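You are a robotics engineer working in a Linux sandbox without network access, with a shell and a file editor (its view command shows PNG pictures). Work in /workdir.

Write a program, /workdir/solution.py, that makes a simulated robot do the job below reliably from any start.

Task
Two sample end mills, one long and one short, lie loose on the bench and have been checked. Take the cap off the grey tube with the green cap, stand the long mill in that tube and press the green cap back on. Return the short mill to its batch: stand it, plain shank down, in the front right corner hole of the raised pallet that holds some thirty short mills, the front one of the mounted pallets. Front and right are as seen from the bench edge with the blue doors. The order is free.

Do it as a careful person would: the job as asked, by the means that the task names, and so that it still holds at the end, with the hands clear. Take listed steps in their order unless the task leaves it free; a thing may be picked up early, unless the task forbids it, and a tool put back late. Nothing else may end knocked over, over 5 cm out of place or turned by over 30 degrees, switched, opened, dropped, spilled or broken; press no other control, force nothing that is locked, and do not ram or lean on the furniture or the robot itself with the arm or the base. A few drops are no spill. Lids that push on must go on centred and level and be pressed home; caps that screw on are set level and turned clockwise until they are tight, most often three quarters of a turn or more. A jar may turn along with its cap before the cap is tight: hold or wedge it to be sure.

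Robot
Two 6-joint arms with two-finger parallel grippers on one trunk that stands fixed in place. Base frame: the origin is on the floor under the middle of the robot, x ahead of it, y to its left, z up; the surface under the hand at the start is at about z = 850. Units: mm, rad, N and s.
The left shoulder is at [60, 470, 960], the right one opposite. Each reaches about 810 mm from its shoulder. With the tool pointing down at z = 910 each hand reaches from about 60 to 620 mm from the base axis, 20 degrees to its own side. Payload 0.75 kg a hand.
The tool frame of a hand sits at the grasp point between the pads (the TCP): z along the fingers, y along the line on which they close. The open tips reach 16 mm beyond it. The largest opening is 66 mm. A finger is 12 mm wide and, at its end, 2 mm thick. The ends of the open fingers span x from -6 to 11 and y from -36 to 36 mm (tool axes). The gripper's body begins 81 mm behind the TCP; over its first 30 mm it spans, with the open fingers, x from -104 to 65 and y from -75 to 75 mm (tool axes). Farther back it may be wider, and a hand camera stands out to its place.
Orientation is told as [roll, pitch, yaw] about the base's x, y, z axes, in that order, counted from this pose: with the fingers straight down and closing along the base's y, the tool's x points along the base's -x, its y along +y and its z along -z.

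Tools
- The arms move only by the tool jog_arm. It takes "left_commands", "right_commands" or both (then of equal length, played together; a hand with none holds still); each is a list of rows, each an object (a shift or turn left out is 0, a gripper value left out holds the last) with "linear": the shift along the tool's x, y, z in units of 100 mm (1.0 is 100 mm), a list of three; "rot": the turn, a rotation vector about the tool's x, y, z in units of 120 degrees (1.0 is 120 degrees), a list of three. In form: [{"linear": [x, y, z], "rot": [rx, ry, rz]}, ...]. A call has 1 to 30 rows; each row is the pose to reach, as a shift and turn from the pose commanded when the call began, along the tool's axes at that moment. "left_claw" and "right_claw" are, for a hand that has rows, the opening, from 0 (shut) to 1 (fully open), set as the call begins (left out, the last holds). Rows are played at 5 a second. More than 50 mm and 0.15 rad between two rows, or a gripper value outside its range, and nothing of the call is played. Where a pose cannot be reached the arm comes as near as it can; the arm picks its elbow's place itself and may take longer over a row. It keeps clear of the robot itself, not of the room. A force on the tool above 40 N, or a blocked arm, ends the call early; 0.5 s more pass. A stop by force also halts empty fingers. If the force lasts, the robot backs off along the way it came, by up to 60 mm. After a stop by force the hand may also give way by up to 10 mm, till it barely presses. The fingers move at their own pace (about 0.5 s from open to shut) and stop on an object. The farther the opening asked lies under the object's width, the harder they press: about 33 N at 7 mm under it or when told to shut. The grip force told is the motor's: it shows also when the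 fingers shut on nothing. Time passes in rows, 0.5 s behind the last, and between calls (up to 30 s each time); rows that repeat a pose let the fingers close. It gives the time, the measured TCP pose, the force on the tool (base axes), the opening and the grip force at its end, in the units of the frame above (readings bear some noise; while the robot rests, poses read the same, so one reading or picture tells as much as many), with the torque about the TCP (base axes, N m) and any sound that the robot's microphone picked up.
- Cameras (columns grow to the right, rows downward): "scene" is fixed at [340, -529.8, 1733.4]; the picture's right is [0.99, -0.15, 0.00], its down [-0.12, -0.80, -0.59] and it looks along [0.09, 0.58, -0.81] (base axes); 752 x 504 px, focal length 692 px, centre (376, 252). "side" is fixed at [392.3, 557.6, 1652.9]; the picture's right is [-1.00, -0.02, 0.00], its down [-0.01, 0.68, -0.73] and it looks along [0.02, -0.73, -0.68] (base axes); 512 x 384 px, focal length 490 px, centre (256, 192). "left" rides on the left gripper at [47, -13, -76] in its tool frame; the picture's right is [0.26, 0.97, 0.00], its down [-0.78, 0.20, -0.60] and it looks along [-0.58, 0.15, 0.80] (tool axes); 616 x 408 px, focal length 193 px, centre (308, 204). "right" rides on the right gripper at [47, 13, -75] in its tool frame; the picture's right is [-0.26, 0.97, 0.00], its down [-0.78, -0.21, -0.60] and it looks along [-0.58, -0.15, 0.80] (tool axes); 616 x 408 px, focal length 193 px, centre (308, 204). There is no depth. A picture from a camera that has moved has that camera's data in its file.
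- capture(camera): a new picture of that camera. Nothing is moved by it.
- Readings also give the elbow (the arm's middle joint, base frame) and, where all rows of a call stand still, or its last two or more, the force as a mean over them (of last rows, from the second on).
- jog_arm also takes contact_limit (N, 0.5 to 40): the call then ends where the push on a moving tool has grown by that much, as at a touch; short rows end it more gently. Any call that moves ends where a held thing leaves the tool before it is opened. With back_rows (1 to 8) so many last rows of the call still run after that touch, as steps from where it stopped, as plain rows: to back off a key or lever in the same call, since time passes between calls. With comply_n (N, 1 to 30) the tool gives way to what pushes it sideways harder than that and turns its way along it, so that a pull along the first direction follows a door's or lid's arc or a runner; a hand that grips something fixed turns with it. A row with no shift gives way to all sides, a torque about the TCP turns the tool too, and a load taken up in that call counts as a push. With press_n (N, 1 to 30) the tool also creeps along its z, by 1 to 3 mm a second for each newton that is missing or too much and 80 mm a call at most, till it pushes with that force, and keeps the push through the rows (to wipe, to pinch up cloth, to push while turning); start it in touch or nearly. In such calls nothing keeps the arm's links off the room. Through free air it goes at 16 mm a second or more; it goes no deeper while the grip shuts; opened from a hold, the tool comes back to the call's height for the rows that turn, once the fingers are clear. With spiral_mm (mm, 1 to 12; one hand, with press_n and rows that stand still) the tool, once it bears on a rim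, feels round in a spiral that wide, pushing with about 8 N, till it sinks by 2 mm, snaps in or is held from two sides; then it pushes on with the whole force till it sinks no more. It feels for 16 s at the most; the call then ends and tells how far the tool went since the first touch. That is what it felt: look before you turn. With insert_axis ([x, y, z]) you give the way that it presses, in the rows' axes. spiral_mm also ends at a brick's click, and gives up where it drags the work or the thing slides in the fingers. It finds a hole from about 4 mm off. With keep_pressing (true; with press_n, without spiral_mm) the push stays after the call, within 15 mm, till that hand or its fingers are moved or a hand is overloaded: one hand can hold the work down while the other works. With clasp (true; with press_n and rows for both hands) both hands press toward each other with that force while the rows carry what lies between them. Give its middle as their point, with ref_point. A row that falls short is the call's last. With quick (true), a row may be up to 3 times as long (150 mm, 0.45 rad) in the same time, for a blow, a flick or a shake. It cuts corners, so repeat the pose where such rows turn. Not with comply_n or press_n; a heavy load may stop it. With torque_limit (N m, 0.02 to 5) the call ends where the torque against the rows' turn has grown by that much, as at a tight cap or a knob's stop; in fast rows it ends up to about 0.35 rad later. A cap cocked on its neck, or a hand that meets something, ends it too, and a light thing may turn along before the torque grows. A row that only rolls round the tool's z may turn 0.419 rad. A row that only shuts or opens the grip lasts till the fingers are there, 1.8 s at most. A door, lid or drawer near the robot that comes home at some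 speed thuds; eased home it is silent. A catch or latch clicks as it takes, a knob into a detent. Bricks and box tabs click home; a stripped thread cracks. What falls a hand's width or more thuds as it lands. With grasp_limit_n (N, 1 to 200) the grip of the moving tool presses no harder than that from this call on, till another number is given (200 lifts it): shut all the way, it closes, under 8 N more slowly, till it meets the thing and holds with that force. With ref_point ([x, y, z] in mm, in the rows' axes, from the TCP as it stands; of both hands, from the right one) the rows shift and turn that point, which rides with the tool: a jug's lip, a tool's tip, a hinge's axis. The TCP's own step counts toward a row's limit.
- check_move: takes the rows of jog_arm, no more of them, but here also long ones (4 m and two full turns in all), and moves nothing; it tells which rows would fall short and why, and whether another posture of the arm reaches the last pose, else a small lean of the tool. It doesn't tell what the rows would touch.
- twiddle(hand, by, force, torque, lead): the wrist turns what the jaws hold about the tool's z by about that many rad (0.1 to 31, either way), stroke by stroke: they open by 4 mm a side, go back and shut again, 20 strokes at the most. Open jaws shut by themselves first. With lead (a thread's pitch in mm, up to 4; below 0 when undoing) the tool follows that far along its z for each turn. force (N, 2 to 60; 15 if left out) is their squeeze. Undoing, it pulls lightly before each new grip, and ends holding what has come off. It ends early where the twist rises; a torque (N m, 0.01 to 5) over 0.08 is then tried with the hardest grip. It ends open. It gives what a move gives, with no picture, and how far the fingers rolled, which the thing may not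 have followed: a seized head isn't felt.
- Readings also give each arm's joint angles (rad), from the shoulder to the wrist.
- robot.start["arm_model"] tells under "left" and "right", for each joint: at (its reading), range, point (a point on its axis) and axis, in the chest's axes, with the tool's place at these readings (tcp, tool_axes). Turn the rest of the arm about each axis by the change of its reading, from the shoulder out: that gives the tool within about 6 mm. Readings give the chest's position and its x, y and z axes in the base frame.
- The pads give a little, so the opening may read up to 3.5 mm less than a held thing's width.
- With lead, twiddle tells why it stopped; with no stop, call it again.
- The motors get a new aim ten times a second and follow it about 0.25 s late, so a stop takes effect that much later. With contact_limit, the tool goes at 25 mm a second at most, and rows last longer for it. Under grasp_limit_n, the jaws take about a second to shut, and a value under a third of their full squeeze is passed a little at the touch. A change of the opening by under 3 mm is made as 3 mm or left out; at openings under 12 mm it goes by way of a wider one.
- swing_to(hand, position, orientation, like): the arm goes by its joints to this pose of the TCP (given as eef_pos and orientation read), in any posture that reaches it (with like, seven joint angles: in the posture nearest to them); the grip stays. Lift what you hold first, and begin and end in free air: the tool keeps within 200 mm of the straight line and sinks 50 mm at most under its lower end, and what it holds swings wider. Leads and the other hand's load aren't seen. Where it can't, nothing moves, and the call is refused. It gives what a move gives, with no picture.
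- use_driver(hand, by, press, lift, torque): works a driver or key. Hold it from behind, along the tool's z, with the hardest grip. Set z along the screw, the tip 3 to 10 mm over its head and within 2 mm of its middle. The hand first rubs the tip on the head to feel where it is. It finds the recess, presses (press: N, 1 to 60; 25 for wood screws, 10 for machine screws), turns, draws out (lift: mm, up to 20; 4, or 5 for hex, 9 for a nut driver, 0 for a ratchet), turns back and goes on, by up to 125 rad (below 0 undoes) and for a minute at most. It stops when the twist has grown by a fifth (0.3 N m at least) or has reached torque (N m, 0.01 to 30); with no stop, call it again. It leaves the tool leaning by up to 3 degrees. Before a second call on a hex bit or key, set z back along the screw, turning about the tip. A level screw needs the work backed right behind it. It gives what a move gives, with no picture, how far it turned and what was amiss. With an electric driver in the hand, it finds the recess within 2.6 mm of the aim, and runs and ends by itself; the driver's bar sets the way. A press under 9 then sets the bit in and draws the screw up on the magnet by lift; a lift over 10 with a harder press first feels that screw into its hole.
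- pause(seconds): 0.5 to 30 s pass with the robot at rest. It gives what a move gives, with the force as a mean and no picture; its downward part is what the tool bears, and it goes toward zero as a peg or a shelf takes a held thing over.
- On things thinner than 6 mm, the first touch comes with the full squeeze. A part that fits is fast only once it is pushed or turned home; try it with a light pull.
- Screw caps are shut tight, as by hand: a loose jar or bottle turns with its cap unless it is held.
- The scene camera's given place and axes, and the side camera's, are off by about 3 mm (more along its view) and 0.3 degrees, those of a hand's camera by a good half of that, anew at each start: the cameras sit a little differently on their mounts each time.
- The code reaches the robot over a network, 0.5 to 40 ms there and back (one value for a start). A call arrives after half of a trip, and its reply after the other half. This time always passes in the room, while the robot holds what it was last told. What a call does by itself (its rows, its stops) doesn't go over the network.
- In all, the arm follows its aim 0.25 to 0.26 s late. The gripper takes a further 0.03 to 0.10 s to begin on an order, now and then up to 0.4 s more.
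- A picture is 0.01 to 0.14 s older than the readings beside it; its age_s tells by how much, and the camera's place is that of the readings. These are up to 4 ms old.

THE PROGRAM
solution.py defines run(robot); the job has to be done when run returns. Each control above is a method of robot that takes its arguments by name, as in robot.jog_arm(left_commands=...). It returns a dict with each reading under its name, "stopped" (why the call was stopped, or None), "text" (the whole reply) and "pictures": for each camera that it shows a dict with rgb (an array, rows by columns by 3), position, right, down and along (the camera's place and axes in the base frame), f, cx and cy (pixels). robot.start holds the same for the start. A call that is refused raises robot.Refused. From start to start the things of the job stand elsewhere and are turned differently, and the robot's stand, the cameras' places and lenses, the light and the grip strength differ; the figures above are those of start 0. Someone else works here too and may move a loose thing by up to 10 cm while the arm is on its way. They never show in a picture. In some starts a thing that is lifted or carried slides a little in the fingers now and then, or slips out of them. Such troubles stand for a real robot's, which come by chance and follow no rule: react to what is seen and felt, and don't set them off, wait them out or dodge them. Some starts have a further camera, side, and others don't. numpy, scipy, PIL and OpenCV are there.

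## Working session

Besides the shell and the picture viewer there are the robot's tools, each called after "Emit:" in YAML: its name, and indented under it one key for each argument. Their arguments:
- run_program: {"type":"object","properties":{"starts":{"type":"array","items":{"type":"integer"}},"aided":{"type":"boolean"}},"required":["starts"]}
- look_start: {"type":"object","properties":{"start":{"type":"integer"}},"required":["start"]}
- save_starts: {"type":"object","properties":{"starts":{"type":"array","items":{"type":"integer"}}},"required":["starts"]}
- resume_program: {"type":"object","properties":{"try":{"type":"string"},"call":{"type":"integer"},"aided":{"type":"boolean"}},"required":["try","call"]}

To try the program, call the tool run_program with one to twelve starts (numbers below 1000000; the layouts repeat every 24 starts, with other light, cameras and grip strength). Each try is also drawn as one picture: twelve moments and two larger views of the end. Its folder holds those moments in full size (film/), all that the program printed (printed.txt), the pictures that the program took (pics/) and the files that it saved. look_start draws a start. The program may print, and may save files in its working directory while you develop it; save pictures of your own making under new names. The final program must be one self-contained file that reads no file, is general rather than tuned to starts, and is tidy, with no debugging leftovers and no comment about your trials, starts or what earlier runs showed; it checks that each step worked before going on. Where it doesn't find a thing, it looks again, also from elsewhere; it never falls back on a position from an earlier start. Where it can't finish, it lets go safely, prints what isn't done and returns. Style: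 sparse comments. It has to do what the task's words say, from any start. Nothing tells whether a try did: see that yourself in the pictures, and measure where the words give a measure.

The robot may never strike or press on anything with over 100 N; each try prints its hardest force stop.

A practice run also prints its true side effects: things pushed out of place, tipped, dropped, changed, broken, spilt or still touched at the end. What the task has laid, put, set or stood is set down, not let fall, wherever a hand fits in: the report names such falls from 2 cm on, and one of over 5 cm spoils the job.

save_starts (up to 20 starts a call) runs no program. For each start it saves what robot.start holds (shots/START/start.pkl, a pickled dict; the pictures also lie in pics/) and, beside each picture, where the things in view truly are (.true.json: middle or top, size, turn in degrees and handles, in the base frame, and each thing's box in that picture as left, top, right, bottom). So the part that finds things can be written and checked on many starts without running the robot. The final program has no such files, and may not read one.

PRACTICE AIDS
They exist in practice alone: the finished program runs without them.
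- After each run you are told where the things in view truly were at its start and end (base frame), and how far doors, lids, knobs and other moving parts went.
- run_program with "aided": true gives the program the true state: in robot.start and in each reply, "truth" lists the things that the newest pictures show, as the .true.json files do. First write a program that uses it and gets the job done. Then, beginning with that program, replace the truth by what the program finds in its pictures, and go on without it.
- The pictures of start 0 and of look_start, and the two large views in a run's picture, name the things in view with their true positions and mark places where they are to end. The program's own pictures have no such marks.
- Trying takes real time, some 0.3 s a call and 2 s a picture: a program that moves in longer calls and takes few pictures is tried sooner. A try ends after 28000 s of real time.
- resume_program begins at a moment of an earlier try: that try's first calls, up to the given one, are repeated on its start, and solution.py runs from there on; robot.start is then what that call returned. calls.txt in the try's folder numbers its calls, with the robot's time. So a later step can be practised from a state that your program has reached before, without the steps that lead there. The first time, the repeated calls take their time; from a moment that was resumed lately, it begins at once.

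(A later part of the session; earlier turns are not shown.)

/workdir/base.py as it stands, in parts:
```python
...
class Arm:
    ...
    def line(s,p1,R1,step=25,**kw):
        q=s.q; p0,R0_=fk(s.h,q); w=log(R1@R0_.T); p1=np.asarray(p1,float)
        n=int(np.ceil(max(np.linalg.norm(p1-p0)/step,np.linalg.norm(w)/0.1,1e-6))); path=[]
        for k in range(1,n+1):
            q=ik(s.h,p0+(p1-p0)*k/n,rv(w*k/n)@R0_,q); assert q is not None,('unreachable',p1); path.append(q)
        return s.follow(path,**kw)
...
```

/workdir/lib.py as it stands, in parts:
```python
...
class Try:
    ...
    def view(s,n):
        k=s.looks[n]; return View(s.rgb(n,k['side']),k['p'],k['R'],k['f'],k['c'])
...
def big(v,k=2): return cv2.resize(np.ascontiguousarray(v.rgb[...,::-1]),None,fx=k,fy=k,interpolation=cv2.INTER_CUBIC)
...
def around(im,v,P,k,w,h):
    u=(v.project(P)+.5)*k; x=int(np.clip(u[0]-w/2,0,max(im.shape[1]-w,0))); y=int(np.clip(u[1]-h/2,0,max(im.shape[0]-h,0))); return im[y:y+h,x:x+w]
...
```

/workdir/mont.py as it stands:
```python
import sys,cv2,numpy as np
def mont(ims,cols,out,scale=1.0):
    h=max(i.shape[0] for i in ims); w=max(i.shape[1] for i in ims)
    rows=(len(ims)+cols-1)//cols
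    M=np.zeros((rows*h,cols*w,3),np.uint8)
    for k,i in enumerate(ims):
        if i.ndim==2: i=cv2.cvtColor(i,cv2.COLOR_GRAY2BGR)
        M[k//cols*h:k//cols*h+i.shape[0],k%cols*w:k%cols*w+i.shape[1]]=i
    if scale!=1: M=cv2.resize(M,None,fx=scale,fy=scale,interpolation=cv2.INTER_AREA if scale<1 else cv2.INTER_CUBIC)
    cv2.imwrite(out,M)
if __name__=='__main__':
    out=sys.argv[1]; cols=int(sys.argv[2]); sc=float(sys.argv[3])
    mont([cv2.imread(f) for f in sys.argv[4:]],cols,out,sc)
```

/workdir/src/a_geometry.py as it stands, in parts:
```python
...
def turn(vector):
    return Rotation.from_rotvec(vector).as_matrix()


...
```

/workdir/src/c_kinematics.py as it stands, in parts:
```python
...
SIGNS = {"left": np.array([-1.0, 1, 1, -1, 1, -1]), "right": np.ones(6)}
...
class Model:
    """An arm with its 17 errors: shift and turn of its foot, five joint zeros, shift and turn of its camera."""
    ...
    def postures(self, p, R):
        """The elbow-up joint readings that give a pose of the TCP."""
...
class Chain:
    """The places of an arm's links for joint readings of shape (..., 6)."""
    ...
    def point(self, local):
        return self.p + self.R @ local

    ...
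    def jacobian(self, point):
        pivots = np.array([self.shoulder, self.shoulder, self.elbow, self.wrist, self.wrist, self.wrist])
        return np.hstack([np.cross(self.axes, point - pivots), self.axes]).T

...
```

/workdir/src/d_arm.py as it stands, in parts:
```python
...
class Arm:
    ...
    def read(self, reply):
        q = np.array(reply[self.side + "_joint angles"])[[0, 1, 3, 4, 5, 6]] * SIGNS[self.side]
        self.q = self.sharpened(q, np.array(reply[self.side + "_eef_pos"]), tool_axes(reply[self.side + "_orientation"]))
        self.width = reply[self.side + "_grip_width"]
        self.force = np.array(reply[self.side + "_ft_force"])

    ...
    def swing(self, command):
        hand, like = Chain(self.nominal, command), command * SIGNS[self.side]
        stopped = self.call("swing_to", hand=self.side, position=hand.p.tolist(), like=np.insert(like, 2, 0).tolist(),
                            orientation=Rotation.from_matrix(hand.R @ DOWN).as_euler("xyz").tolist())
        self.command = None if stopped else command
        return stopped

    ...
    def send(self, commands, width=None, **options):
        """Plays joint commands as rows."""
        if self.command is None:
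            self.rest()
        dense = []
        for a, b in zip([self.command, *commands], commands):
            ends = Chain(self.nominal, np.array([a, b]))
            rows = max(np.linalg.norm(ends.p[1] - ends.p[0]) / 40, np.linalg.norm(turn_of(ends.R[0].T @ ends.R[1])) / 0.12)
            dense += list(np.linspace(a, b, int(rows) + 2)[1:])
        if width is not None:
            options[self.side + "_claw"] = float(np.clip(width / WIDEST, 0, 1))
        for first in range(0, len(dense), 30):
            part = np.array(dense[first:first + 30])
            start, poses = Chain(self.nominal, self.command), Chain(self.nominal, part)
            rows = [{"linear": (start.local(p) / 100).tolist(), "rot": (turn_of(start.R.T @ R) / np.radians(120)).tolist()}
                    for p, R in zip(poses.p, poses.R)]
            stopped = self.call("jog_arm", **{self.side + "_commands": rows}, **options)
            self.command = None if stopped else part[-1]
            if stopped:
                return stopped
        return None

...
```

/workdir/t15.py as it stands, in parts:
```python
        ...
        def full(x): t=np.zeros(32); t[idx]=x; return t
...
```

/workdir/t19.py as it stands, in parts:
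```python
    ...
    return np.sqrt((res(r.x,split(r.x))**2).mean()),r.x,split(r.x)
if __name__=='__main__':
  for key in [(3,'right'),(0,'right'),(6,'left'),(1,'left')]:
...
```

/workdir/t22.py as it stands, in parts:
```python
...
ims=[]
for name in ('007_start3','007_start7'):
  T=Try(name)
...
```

```bash
cd /workdir && cat src/e_calibrate.py dev/logger.py dev/x2.py dev/x3.py build.py lib.py show.py
```

```text
# ---- The readings are off by millimetres and degrees, so each arm first learns its errors from views of the pallet.

ERROR_SIZES = np.r_[100, 100, 4, np.radians([0.5, 0.5, 3, 1, 1, 4, 3, 1.5]), 1.5, 1.5, 2.5, np.radians([0.2] * 3)]
VIEWS_TO_CALIBRATE = 9


def view_misfit(arm, model, q, place, axes_seen, middle):
    """How far, in standard errors, the modelled camera is from one that was locked on holes around `middle`."""
    p, R = arm.camera(q, model)
    far = np.linalg.norm(middle - place) / 200
    return np.r_[((middle - p) @ R - (middle - place) @ axes_seen) / (0.3 + far * np.array([0.1, 0.1, 0.4])),
                 turn_of(axes_seen.T @ R) / (0.001 + 0.001 * far)]


def fit_errors(arm, sightings):
    """Fits the arm's model. Gives the information on the scaled errors and each sighting's misfit."""
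    usual = np.r_[-USUAL_PALLET, np.zeros(14)]

    def misfits(scaled):
        model = Model(arm.side, usual + scaled * ERROR_SIZES)
        return np.concatenate([view_misfit(arm, model, *sighting) for sighting in sightings] + [scaled])
    fit = least_squares(misfits, (arm.model.errors - usual) / ERROR_SIZES)
    arm.model = Model(arm.side, usual + fit.x * ERROR_SIZES)
    return fit.jac.T @ fit.jac, np.sqrt((fit.fun[:-17].reshape(-1, 6) ** 2).mean(axis=1))


def viewpoints(arm, margin):
    """Random postures in which the camera sees the empty holes on the arm's side of the pallet."""
    middle = np.array([45, 25 if arm.side == "right" else 190, PLATE])
    found = []
    for _ in range(2500):
        u = arm.random.uniform
        rise = u(0.6, 1.4)
        sight = heading(bearing(middle - arm.model.shoulder) + u(-1.1, 1.1)) * np.cos(rise) - Z * np.sin(rise)
        inside = unit([u(-0.3, 0.0), u(-0.6, 0.6), 1])
        R = axes(sight, X) @ about_z(u(-np.pi, np.pi)) @ axes(inside, X).T
        found += filter(workable, arm.model.postures(middle - sight * u(130, 300) - R @ arm.mount[0], R))
    found = np.array([q for q in found if abs(q[3]) < 1.6 and q[4] > -0.8])
    return found[arm.clearance(found) > margin], middle


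def most_telling(arm, candidates, middle, information):
    def worth(q):
        seen = (q, *arm.camera(q), middle)
        nudged = (Model(arm.side, arm.model.errors + 1e-4 * step) for step in np.diag(ERROR_SIZES))
        slopes = np.array([view_misfit(arm, model, *seen) for model in nudged]) / 1e-4
        return np.linalg.slogdet(information + slopes @ slopes.T)[1] - 0.15 * np.abs(q - arm.q).sum()
    return max(candidates[arm.random.permutation(len(candidates))[:60]], key=worth)


def sight_pallet(arm, reach, degrees):
    """Looks for the pallet near where the arm's model has it."""
    steps = np.arange(-degrees, degrees + 1, 3)
    turns = [np.radians(r) for r in itertools.product(steps, repeat=3) if np.linalg.norm(r) <= 1.25 * degrees]
    found = find_plate(arm.look(), (-reach, reach, -reach, reach), turns)
    if found is None or found[2] < 0.35 or len(found[1]) < 14:
        return None
    return arm.q, found[0].p + PLATE * Z, found[0].R, found[1].mean(axis=0) + PLATE * Z


def first_sighting(arm, reach):
    """Looks from high up, and from other places if need be."""
    spot = np.array([-90.0, -50.0, 1170.0]) if arm.side == "right" else np.array([-120.0, 170.0, 1130.0])
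    for shift in ((0, 0, 0), (-60, 0, 0), (0, -50, 0), (-40, 50, 0), (40, 0, 0), (-100, -50, 0), (-40, -100, 0)):
        p = spot + shift
        for q in filter(workable, arm.model.postures(p, aimed(0.45 if arm.side == "right" else -0.2, 0.7))[:1]):
            arm.travel(q, margin=40)
            if sighting := sight_pallet(arm, reach, 6):
                return sighting
    raise Trouble("the pallet was not found")


def calibrate(arm, reach):
    sightings = [first_sighting(arm, reach)]
    information, _ = fit_errors(arm, sightings)
    for _ in range(3 * VIEWS_TO_CALIBRATE):
        rough = len(sightings) < 4
        arm.travel(most_telling(arm, *viewpoints(arm, 45 if rough else 30), information), margin=35)
        if sighting := sight_pallet(arm, 45, 3 if rough else 0):
            sightings.append(sighting)
            information, misfits = fit_errors(arm, sightings)
            if len(sightings) >= 5 and misfits.max() > 2.5:
                del sightings[misfits.argmax()]
                information, _ = fit_errors(arm, sightings)
            elif len(sightings) >= VIEWS_TO_CALIBRATE:
                return
    raise Trouble("the %s arm could not be calibrated" % arm.side)


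def calibrated_arms(robot):
    left, right = Arm(robot, "left"), Arm(robot, "right")
    left.other, right.other = right, left
    left.park()
    calibrate(right, 150)
    right.park()
    left.model = Model("left", np.r_[right.model.errors[:2], np.zeros(15)])
    calibrate(left, 60)
    left.park()
    return left, right


# ======== development only ========
import pickle, traceback, time, base64
np.set_printoptions(precision=1, suppress=True, linewidth=200)
LOG = []; NOTES = []
class Logger:
    def __init__(s, robot):
        s.r = robot; s.start = robot.start; s.Refused = robot.Refused; s.n = 0; s.truth = {}
        s.keep('start', {}, robot.start)
    def keep(s, name, kw, rep):
        d = dict(rep); d['pictures'] = {c: {k: v for k, v in p.items() if k != 'rgb'} for c, p in rep.get('pictures', {}).items()}
        LOG.append((name, kw, d))
        for t in rep.get('truth') or []:
            if t['name'] == 'short end mill' or (t['name'] == 'tube cap' and t['size'][0] < 30): continue
            s.truth[t['name']] = t
    def __getattr__(s, name):
        def f(**kw):
            rep = getattr(s.r, name)(**kw); s.keep(name, kw, rep); return rep
        return f
def note(tag, **kw): NOTES.append((len(LOG) - 1, tag, kw))
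def say(*a): print(f'[{len(LOG)-1}]', *a)
_look = Arm.look
def _noted_look(self):
    v = _look(self); note('look', side=self.side, p=v.p, R=v.R, f=v.f, c=v.c, q=self.q, width=self.width, hand=(self.hand().p, self.hand().R), other=(self.other.hand().p, self.other.hand().R, self.other.width)); return v
Arm.look = _noted_look
def arm_state(a): return dict(errors=a.model.errors, lag=a.lag, load=a.load, floor=a.floor, command=a.command, mount=a.mount)
def checkpoint(tag, left, right, **extra):
    note('ckpt', name=tag, left=pickle.loads(pickle.dumps(arm_state(left))), right=pickle.loads(pickle.dumps(arm_state(right))), truth=dict(left.robot.truth), extra=pickle.loads(pickle.dumps(extra)))
def restore(robot, ck):
    arms = []
    for side in ('left', 'right'):
        a = Arm.__new__(Arm); st = ck[side]
        a.robot, a.side, a.nominal, a.model = robot, side, Model(side, np.zeros(17)), Model(side, st['errors'])
        a.lag, a.load, a.floor, a.command, a.mount = st['lag'], st['load'], st['floor'], st['command'], st['mount']
        a.still = False; a.random = np.random.default_rng(1); a.read(ck['reply']); arms.append(a)
    arms[0].other, arms[1].other = arms[1], arms[0]
    robot.truth = {**ck['truth'], **robot.truth}
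    return arms
def dev_run(robot, main):
    try: main(Logger(robot))
    except Exception: print(traceback.format_exc()[-1200:])
    finally: pickle.dump((LOG, NOTES), open('log.pkl', 'wb'))
def true_place(robot, name):
    H = robot.truth['front pallet front right hole']['top']; t = robot.truth[name]
    return np.array(t.get('centre', t.get('top'))) - [H[0], H[1], 0]
def steps(arm, R, at, a, b, n, tag, stop=99):
    q=arm.q; out=[]; aim=arm.q; sense=np.zeros(6)
    for p in np.linspace(a,b,n+1)[1:]:
        q=arm.model.solve(p,R,q,at,loose=tag!='bench')
        moves=np.abs(q-aim)>0.0002; sense=np.where(moves,np.sign(q-aim),sense); aim=np.where(moves,q,aim)
        c=aim+arm.ahead(sense); st=arm.send([c,c]); e=arm.hand().point(at)-p
        out.append(f'{p[2]:.0f}:{e}F{arm.force.round()}'); note('step',tag_=tag,p=p,e=e,F=arm.force,lag=c-arm.q)
        if st or e[2]>stop: break
    say(tag,'\n'.join(out))
def main(robot):
    left,right=restore(robot,CK); left.floor=right.floor=BENCH
    tube=true_place(robot,'long tool tube'); things=[rod_spheres(at_height(tube,864),at_height(tube,975),17)]
    m=true_place(robot,'short sample mill'); s=X; al=np.radians(25)
    R=axes(np.sin(al)*s-np.cos(al)*Z,s); pinch=np.array([0,0,13.3]); g=m+s*(SHORT/2-52)
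    q=[q for q in right.model.postures(g+60*Z-R@pinch,R) if workable(q)][0]
    right.grip(30); right.travel(q,things); say('w',right.width); right.look()
    say(right.move(g+15*Z,R,pinch,within=0.7)); right.look()
    steps(right,R,pinch,g+15*Z,g-8*Z,15,'bench',3)
    right.rest(); say('rest',right.hand().point(pinch)-g); right.look()
    say('grip',right.grip(0),right.hand().point(pinch)-g); right.look()
    right.move(g+60*Z,R,pinch); right.look(); say(right.width,robot.truth['short sample mill'])
    tip=pinch+R.T@s*52; right.load=rod_spheres(tip,tip-R.T@s*SHORT,6)
    hole=np.array([0,0,PLATE]); Ri=aimed(bearing(hole-right.model.shoulder),al)
    q=right.model.solve(hole+40*Z,Ri,np.array([0.5,0.3,1,0,0.3,0]),tip,True); say(np.round(q,2))
    right.travel(q,things); right.look()
    Rl=aimed(-0.75,0.2)
    for back in (70,90,110,130,150):
        ql=left.model.solve(hole+65*Z-heading(-0.75)*back,Rl,np.array([-0.7,0.3,1,0,0.3,0]),TCP,True)
        if workable(ql) and left.clearance(ql)>15: break
    say('left',back,np.round(ql,2),left.clearance(ql)); left.travel(ql,things); left.look()
    say(right.move(hole+8*Z,Ri,tip,True,within=0.5)); right.look(); left.look(); say(true_place(robot,'short sample mill'),robot.truth['short sample mill'])
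    checkpoint('over',left,right,tip=tip,Ri=Ri)
    steps(right,Ri,tip,hole+8*Z,hole-40*Z,16,'hole',4)
    right.rest(); right.look(); left.look(); say(true_place(robot,'short sample mill'))
    right.grip(20); right.move(right.hand().point(tip)-Ri[:,2]*40,Ri,tip,True); right.look(); left.look()
def steps(arm, R, at, a, b, n, tag, stop=99):
    q=arm.q; out=[]; aim=arm.q; sense=np.zeros(6); robot=arm.robot
    for p in np.linspace(a,b,n+1)[1:]:
        q=arm.model.solve(p,R,q,at,loose=tag!='bench')
        moves=np.abs(q-aim)>0.0002; sense=np.where(moves,np.sign(q-aim),sense); aim=np.where(moves,q,aim)
        c=aim+arm.ahead(sense); st=arm.send([c,c]); e=arm.hand().point(at)-p; txt=LOG[-1][2]['text']
        robot.capture(camera='scene')
        out.append(f"{p[2]:.0f}:{e}F{arm.force.round()} o{arm.other.hand().p[2]:.1f}{arm.other.force.round()} cap{true_place(robot,'tube cap')}{robot.truth['tube cap']['tilt']} tube{true_place(robot,'long tool tube')[2]} {robot.truth['long tool tube']['tilt']} {st or ''} {[l for l in txt.splitlines() if 'sound' in l] or ''}")
        if st or abs(e[2])>stop: break
    say(tag,'\n'.join(out))
def main(robot):
    left,right=restore(robot,CK); left.floor=right.floor=BENCH
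    tube=true_place(robot,'long tool tube'); things=[rod_spheres(at_height(tube,864),at_height(tube,975),17)]
    hr=bearing(tube-right.model.shoulder); hl=bearing(tube-left.model.shoulder); at=np.array([0,0,3.])
    g=at_height(tube,945)
    R=aimed(hr+0.25,0.35)@about_z(np.pi); q=[q for q in right.model.postures(g-R[:,2]*30,R) if workable(q)]; q=min(q,key=lambda q:abs(q[3]))
    R=aimed(hr,0.35)
    q0=right.model.solve(g-heading(hr)*60,R,np.array([0.9,0.3,1.4,0,-0.3,0]),at,True); say(np.round(q0,2))
    right.travel(q0,things); right.look()
    say(right.move(g,R,at,True,within=1)); right.look()
    say('w',right.grip(0),right.hand().point(at)-g); right.look(); say(robot.truth['long tool tube'])
    Rl=aimed(hl,0.6); al=np.array([0,0,8.]); c=at_height(tube,981)
    ql=left.model.solve(c+Z*40-heading(hl)*30,Rl,np.array([-0.9,0.3,1.4,0,0.3,0]),al,True); say(np.round(ql,2))
    left.grip(50); left.travel(ql,things); left.look()
    say(left.move(c,Rl,al,True,within=1),'clear',left.clearance(left.q)); left.look()
    say('w',left.grip(0),left.hand().point(al)-c); left.look(); right.look()
    checkpoint('both',left,right)
    steps(left,Rl,al,c,c+Z*45,15,'pull')
    left.rest(); left.look(); right.look(); say(left.width,right.width)
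    checkpoint('off',left,right)
    left.move(c+Z*20,Rl,al,True,within=1); left.look(); right.look()
    steps(left,Rl,al,c+Z*20,c-Z*28,16,'press',25)
    left.rest(); left.look(); right.look()
"""build.py [exp.py [try ckpt]]: writes solution.py; without arguments the final program."""
import sys,glob,pickle,base64
s=''.join(open(f).read() for f in sorted(glob.glob('src/*.py')))
if len(sys.argv)>1:
    s+=open('dev/logger.py').read()
    ck=None
    if len(sys.argv)>2:
        L,N=pickle.load(open(f'runs/{sys.argv[2]}/log.pkl','rb'))
        n,_,ck=[x for x in N if x[1]=='ckpt' and x[2]['name']==sys.argv[3]][-1]
        ck['reply']=[d for _,_,d in L[:n+1] if 'left_eef_pos' in d][-1] if any('left_eef_pos' in d for _,_,d in L[:n+1]) else None
        ck['reply']={k:v for k,v in ck['reply'].items() if k.startswith(('left','right'))}
        first=[x[2]['n'] for x in N if x[1]=='first']; n+=first[0] if first else 0
        print('resume at call',n); ck['n']=n
    s+='CK = '+(f'pickle.loads(base64.b64decode({base64.b64encode(pickle.dumps(ck))!r}))\nnote("first", n=CK["n"])' if ck else 'None')+'\n'
    s+=open(sys.argv[1]).read()+'\n\ndef run(robot):\n    dev_run(robot, main)\n'
open('solution.py','w').write(s)
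compile(s,'solution.py','exec')
import glob,pickle,json,sys,os,time
for _f in sorted(glob.glob('/workdir/src/*.py')): exec(compile(open(_f).read(),_f,'exec'))
from mont import mont
np.set_printoptions(precision=1,suppress=True,linewidth=200)
class Try:
    def __init__(s,name):
        s.dir=glob.glob(f'/workdir/runs/{name}*')[0]; s.L,s.N=pickle.load(open(s.dir+'/log.pkl','rb'))
        f=[x[2]['n'] for x in s.N if x[1]=='first']; s.first=f[0] if f else 0
        s.looks={n:k for n,t,k in s.N if t=='look'}
    def rgb(s,n,side):
        caps=[i for i,(name,kw,_) in enumerate(s.L) if name=='capture' and kw['camera']==side]
        files=sorted(glob.glob(f'{s.dir}/pics/*_{side}.png'),key=lambda f:int(os.path.basename(f).split('_')[0]))
        return cv2.imread(files[caps.index(n)-len(caps)])[...,::-1].copy()
    def view(s,n):
        k=s.looks[n]; return View(s.rgb(n,k['side']),k['p'],k['R'],k['f'],k['c'])
    def notes(s,tag): return [(n,k) for n,t,k in s.N if t==tag]
def big(v,k=2): return cv2.resize(np.ascontiguousarray(v.rgb[...,::-1]),None,fx=k,fy=k,interpolation=cv2.INTER_CUBIC)
def dots(im,v,P,k=2,col=(0,255,0),r=1):
    for u in np.atleast_2d(v.project(P)).reshape(-1,2):
        if np.abs(u).max()<1e4: cv2.circle(im,tuple(np.round(((u+.5)*k-.5)*8).astype(int)),r*8 if r else 4,col,-1,cv2.LINE_AA,3)
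    return im
def around(im,v,P,k,w,h):
    u=(v.project(P)+.5)*k; x=int(np.clip(u[0]-w/2,0,max(im.shape[1]-w,0))); y=int(np.clip(u[1]-h/2,0,max(im.shape[0]-h,0))); return im[y:y+h,x:x+w]
def truth_at(T,n):
    out={}
    for _,_,d in T.L[:n+1]:
        for t in d.get('truth') or []:
            if t['name']=='short end mill' or (t['name']=='tube cap' and t['size'][0]<30): continue
            out[t['name']]=t
    return out
def tplace(tr,name,H=None):
    H=H if H is not None else tr['front pallet front right hole']['top']; t=tr[name]
    return np.array(t.get('centre',t.get('top')))-[H[0],H[1],0]
def ring(c,r,n=24): return c+r*np.array([heading(a) for a in np.arange(n)*2*np.pi/n])
from lib import *
T=Try(sys.argv[1]); sc=float(sys.argv[2]); cols=int(sys.argv[3]); ns=list(T.looks)
sel=eval('ns['+sys.argv[4]+']') if len(sys.argv)>4 and ':' in sys.argv[4] else ([int(x) for x in sys.argv[4:]] or ns)
ims=[]
for n in sel:
    im=big(T.view(n),1); cv2.putText(im,f'{n} {T.looks[n]["side"][0]}',(5,400),0,0.7,(0,255,255),2); ims.append(im)
print(sel); mont(ims,cols,'v/a.png',sc)
```

```bash
cd /workdir && cat runs/009_start3/printed.txt | cut -c1-220; python show.py 009 0.8 3
```

```text
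[0] [ 0.9  0.3  2.1  0.  -0.4  0. ]
[7] [-0.  -0.1 -0.8]
[10] w 26.4 [-0.6  0.6  1.2]
[12] {'name': 'long tool tube', 'centre': [398.0, 18.0, 918.0], 'size': [28.0, 28.0, 134.0], 'yaw': -120.0, 'tilt': 2, 'foot_top_z': [850.0, 985.0]}
[12] [-0.9  0.1  1.9  0.   0.2  0. ]
[23] [-1.2 -0.  -3. ] clear 12.41437951600225
[26] w 31.0 [ 1.  -0.   3.1]
[59] pull 984:[ 0.7 -0.1 -0.1]F[-1.  5. -2.] o947.0[ 0. -1. -0.] cap[-230.  123.  980.]1 tube917.0 1  
987:[ 0.3  0.2 -3. ]F[ 3. -3. -8.] o947.1[-1. -2.  0.] cap[-230.  123.  981.]1 tube917.0 1  
990:[-0.6  0.7 -5.8]F[  1.  -0. -10.] o947.2[-1. -1. -0.] cap[-231.  123.  981.]2 tube917.0 2  
993:[-0.7  0.9 -8.5]F[ -0.   2. -11.] o947.5[1. 1. 1.] cap[-231.  124.  981.]2 tube918.0 2  
996:[ -0.7   1.1 -11.1]F[ -0.   0. -12.] o947.8[-0.  0.  0.] cap[-231.  124.  981.]2 tube918.0 2  
999:[ -0.7   1.3 -13.6]F[ -1.   2. -13.] o948.3[-0. -0.  1.] cap[-231.  124.  982.]2 tube919.0 2  
1002:[ -0.7   1.4 -16.2]F[  3.   1. -14.] o948.5[-0.  1.  1.] cap[-231.  124.  982.]2 tube919.0 2  
1005:[ -0.8   1.5 -18.8]F[  3.  -1. -16.] o948.9[1. 1. 1.] cap[-231.  124.  982.]2 tube919.0 2  
1008:[ -1.1   1.6 -21.1]F[  3.  -1. -16.] o949.6[-0.  1.  3.] cap[-231.  124.  983.]2 tube920.0 2  
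1011:[ -1.1   1.9 -23.3]F[  2.  -1. -18.] o950.5[-0.  0.  2.] cap[-232.  125.  984.]2 tube921.0 2  
1014:[ -1.2   2.3 -24.6]F[  2.  -2. -18.] o951.9[-1.  0.  3.] cap[-232.  125.  985.]2 tube922.0 2  
1017:[ -1.2   2.3 -26.5]F[  5.  -1. -19.] o953.4[-0.  0.  3.] cap[-232.  125.  987.]2 tube923.0 2  
1020:[-1.6  0.  -4.5]F[ 0. -1. -9.] o952.9[1. 1. 0.] cap[-232.  123. 1012.]1 tube923.0 2  
1023:[-1.1 -0.2 -3.6]F[ 1. -0. -9.] o952.4[ 1.  0. -0.] cap[-231.  122. 1016.]1 tube923.0 2  
1026:[-1.3  0.3 -4.1]F[ 0. -1. -8.] o952.2[0. 0. 1.] cap[-232.  123. 1018.]1 tube922.0 2  
[63] 31.0 26.4
[95] press 998:[-1.2  0.4  0.1]F[-3.  4.  5.] o950.0[ 0. -1.  0.] cap[-231.  123.  994.]2 tube920.0 1  
995:[-0.5  0.1  1.9]F[-1.  2. 10.] o948.8[ 0. -1.  0.] cap[-231.  123.  993.]2 tube919.0 1  
992:[-0.2 -0.3  4. ]F[-1. -2. 10.] o948.2[ 0. -1. -1.] cap[-230.  122.  992.]2 tube918.0 1  
989:[ 0.2 -0.5  5.7]F[ 1. -1. 11.] o947.0[ 1. -0.  0.] cap[-230.  122.  991.]2 tube917.0 1  
986:[ 0.4 -0.7  8.6]F[-1.  0. 12.] o946.9[ 1. -2.  1.] cap[-230.  122.  991.]1 tube917.0 1  
983:[ 1.  -1.3 11.3]F[-1. -2. 14.] o946.9[ 0. -2.  0.] cap[-229.  121.  991.]1 tube917.0 2  
980:[ 1.3 -1.5 14.2]F[ 0. -2. 15.] o947.1[ 0. -2.  1.] cap[-229.  121.  991.]1 tube917.0 2  
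977:[ 1.7 -1.9 17. ]F[-1.  1. 16.] o947.1[ 1. -2.  1.] cap[-228.  121.  991.]2 tube917.0 2  
974:[ 2.2 -2.1 19.8]F[-1.  1. 19.] o947.0[ 1. -1.  0.] cap[-228.  120.  991.]2 tube917.0 2  
971:[ 2.6 -2.4 22.5]F[-2.  0. 20.] o947.0[ 1. -2.  1.] cap[-228.  120.  991.]2 tube917.0 2  
968:[ 2.6 -2.6 24.7]F[-2.  0. 20.] o947.0[ 2. -1.  1.] cap[-228.  120.  990.]4 tube917.0 2  
965:[ 2.9 -2.7 27.3]F[-2.  1. 21.] o947.1[ 2. -2. -0.] cap[-228.  120.  990.]4 tube917.0 2  
[6, 9, 12, 18, 25, 28, 29, 62, 63, 70, 71, 98, 99]
```

View /workdir/v/a.png

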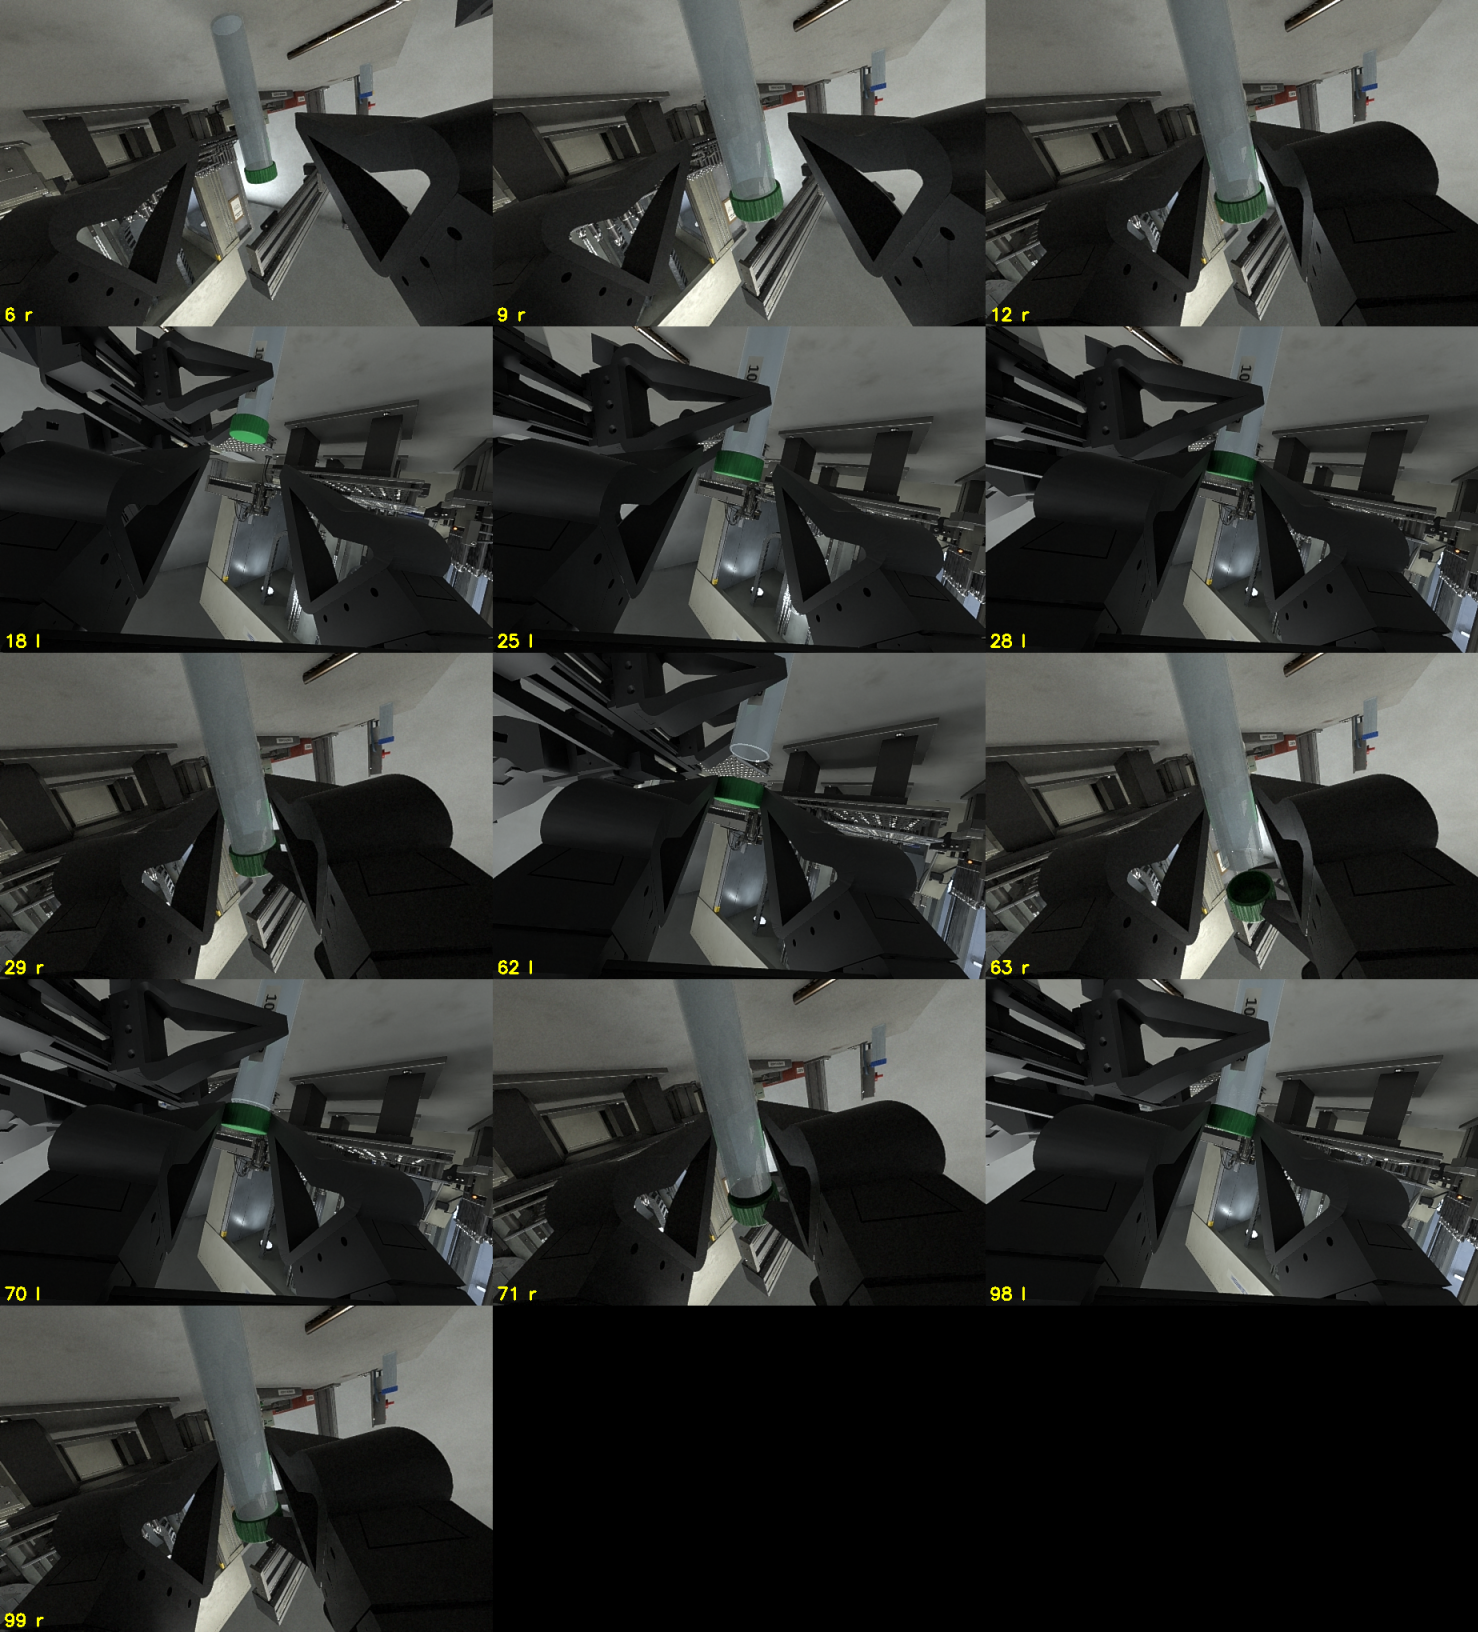

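```bash
cd /workdir && cat > t24.py <<'E'
from lib import *
T=Try('009'); ims=[]
for n in (28,62,70,98,29,63,71,99):
    v=T.view(n); im=big(v,5); c=np.array([-231,123,985.])
    im=around(im,v,c,5,440,520).copy(); im=np.clip(im.astype(float)*1.5,0,255).astype(np.uint8); cv2.putText(im,str(n),(5,25),0,0.8,(0,255,255),2); ims.append(im)
mont(ims,4,'v/a.png',1)
E
python t24.py
```

```text
(no output)
```

View /workdir/v/a.png

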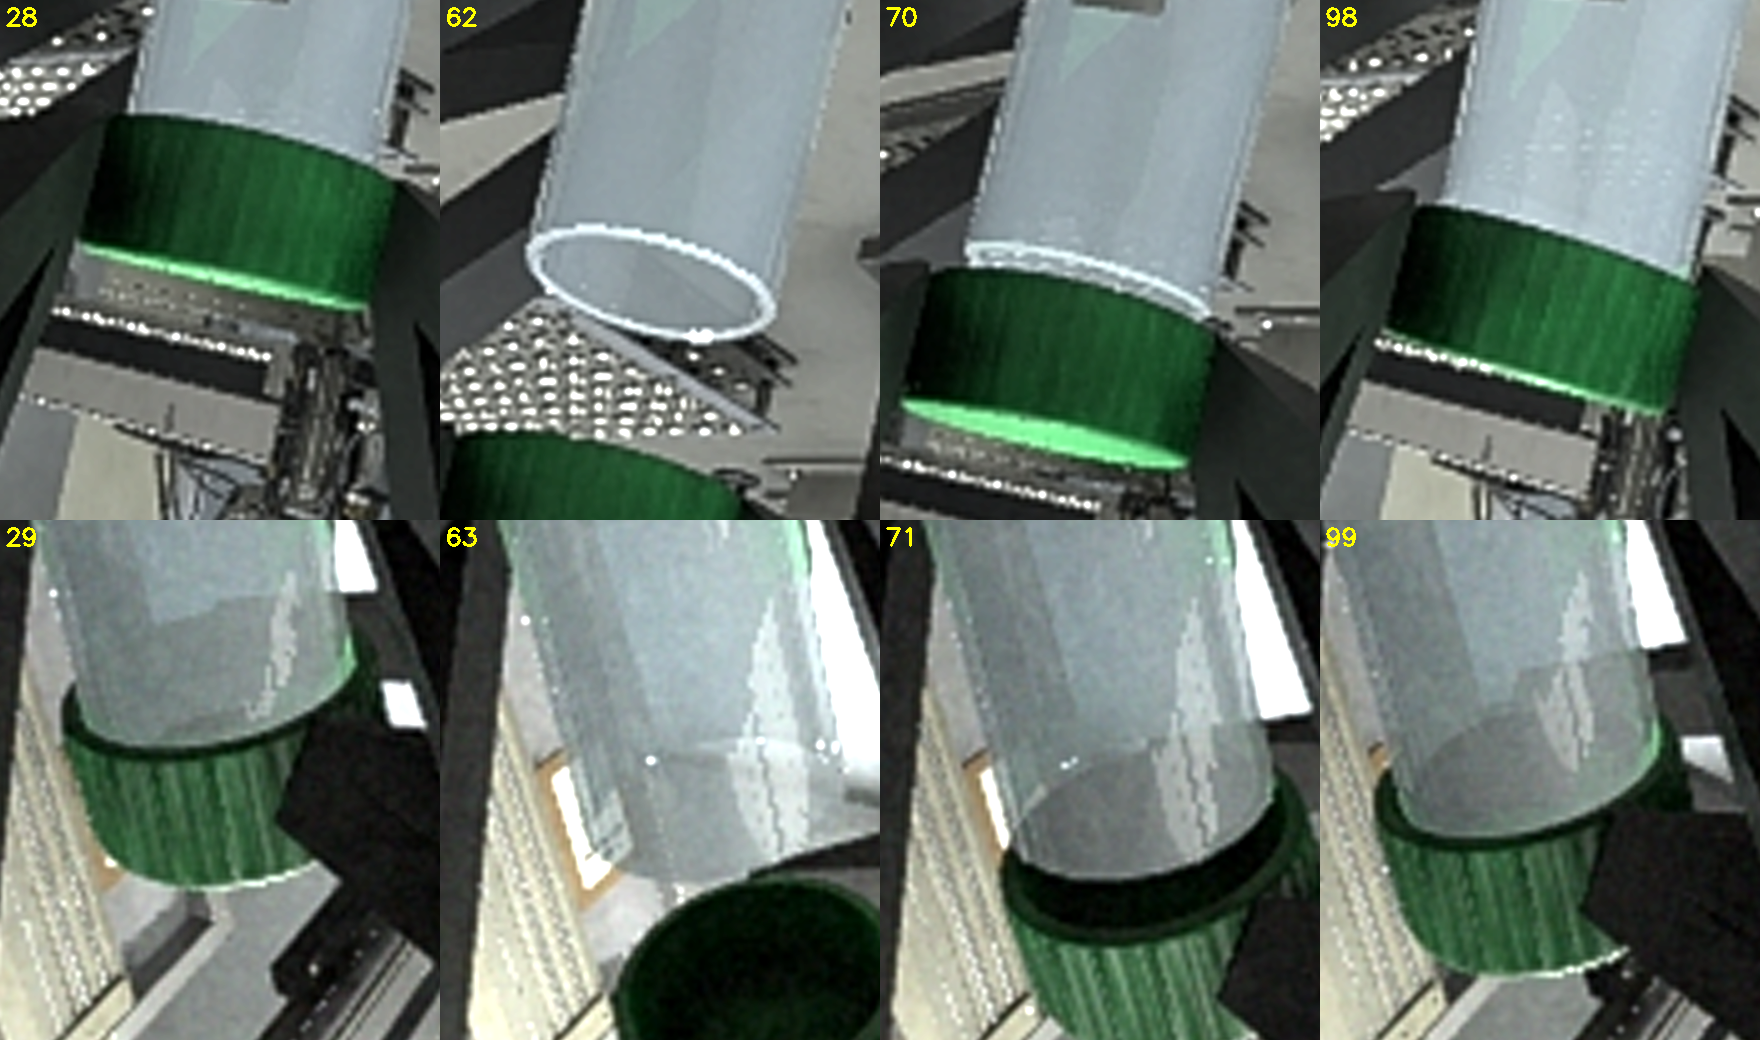

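```bash
cd /workdir && cat > t25.py <<'E'
from lib import *
np.set_printoptions(precision=3,suppress=True,linewidth=200)
def replay(T,cmd0=None):
    cmd=dict(cmd0 or {}); out=[]
    for n,(name,kw,d) in enumerate(T.L):
        for side in ('left','right'):
            M=Model(side,np.zeros(17))
            if name=='swing_to' and kw['hand']==side:
                cmd[side]=np.delete(np.array(kw['like']),2)*SIGNS[side]
            if name=='jog_arm' and side+'_commands' in kw and cmd.get(side) is not None:
                r=kw[side+'_commands'][-1]; c=Chain(M,cmd[side])
                p=c.point(np.array(r['linear'])*100); R=c.R@turn(np.array(r['rot'])*np.radians(120))
                cmd[side]=min(M.postures(p,R),key=lambda q:np.abs(q-cmd[side]).sum())
            if name in('jog_arm','swing_to','pause') and cmd.get(side) is not None:
                q=np.array(d[side+'_joint angles'])[[0,1,3,4,5,6]]*SIGNS[side]
                c=Chain(M,q); J=c.jacobian(c.p); J[:3]/=1000
                w=np.r_[d[side+'_ft_force'],d[side+'_moment']]
                out.append((n,side,name,q,cmd[side]-q,-J.T@w,w))
    return out
if __name__=='__main__':
  import matplotlib; matplotlib.use('Agg'); import matplotlib.pyplot as plt
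  fig,ax=plt.subplots(2,3,figsize=(15,8))
  for nm,col in (('007_start3','c'),('008','g'),('009','r')):
    o=replay(Try(nm)); lag=np.array([x[4] for x in o]); tau=np.array([x[5] for x in o])
    for j in range(6): ax.flat[j].plot(lag[:,j]*1000,tau[:,j],col+'.',ms=3)
  plt.savefig('v/a.png')
E
python t25.py
```

```text
Traceback (most recent call last):
  File "/workdir/t25.py", line 21, in <module>
    import matplotlib; matplotlib.use('Agg'); import matplotlib.pyplot as plt
    ^^^^^^^^^^^^^^^^^
ModuleNotFoundError: No module named 'matplotlib'
```

```bash
cd /workdir && cat >> lib.py <<'E'
def plot(series,w=500,h=350,title=''):
    im=np.full((h,w,3),255,np.uint8); xs=np.concatenate([np.ravel(s[0]) for s in series]); ys=np.concatenate([np.ravel(s[1]) for s in series])
    x0,x1,y0,y1=xs.min(),xs.max()+1e-9,ys.min(),ys.max()+1e-9; cols=[(200,0,0),(0,150,0),(0,0,220),(0,150,200),(150,0,150),(0,0,0),(150,150,0)]
    P=lambda x,y:(int(10+(x-x0)/(x1-x0)*(w-20)),int(h-20-(y-y0)/(y1-y0)*(h-40)))
    cv2.line(im,P(x0,0),P(x1,0),(200,200,200)); cv2.line(im,P(0,y0),P(0,y1),(200,200,200))
    for k,s in enumerate(series):
        for x,y in zip(np.ravel(s[0]),np.ravel(s[1])): cv2.circle(im,P(x,y),2,cols[k%7],-1)
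    cv2.putText(im,f'{title} x {x0:.3g}..{x1:.3g} y {y0:.3g}..{y1:.3g}',(5,14),0,0.45,(0,0,0),1); return im
E
sed -i '/^if __name__/,$d' t25.py; cat >> t25.py <<'E'
if __name__=='__main__':
  D=[]
  for nm in ('007_start3','008','009'):
    o=replay(Try(nm)); D.append((np.array([x[4] for x in o]),np.array([x[5] for x in o])))
  mont([plot([(l[:,j]*1000,t[:,j]) for l,t in D],title=f'j{j}') for j in range(6)],3,'v/a.png',1)
E
python t25.py
```

```text
(no output)
```

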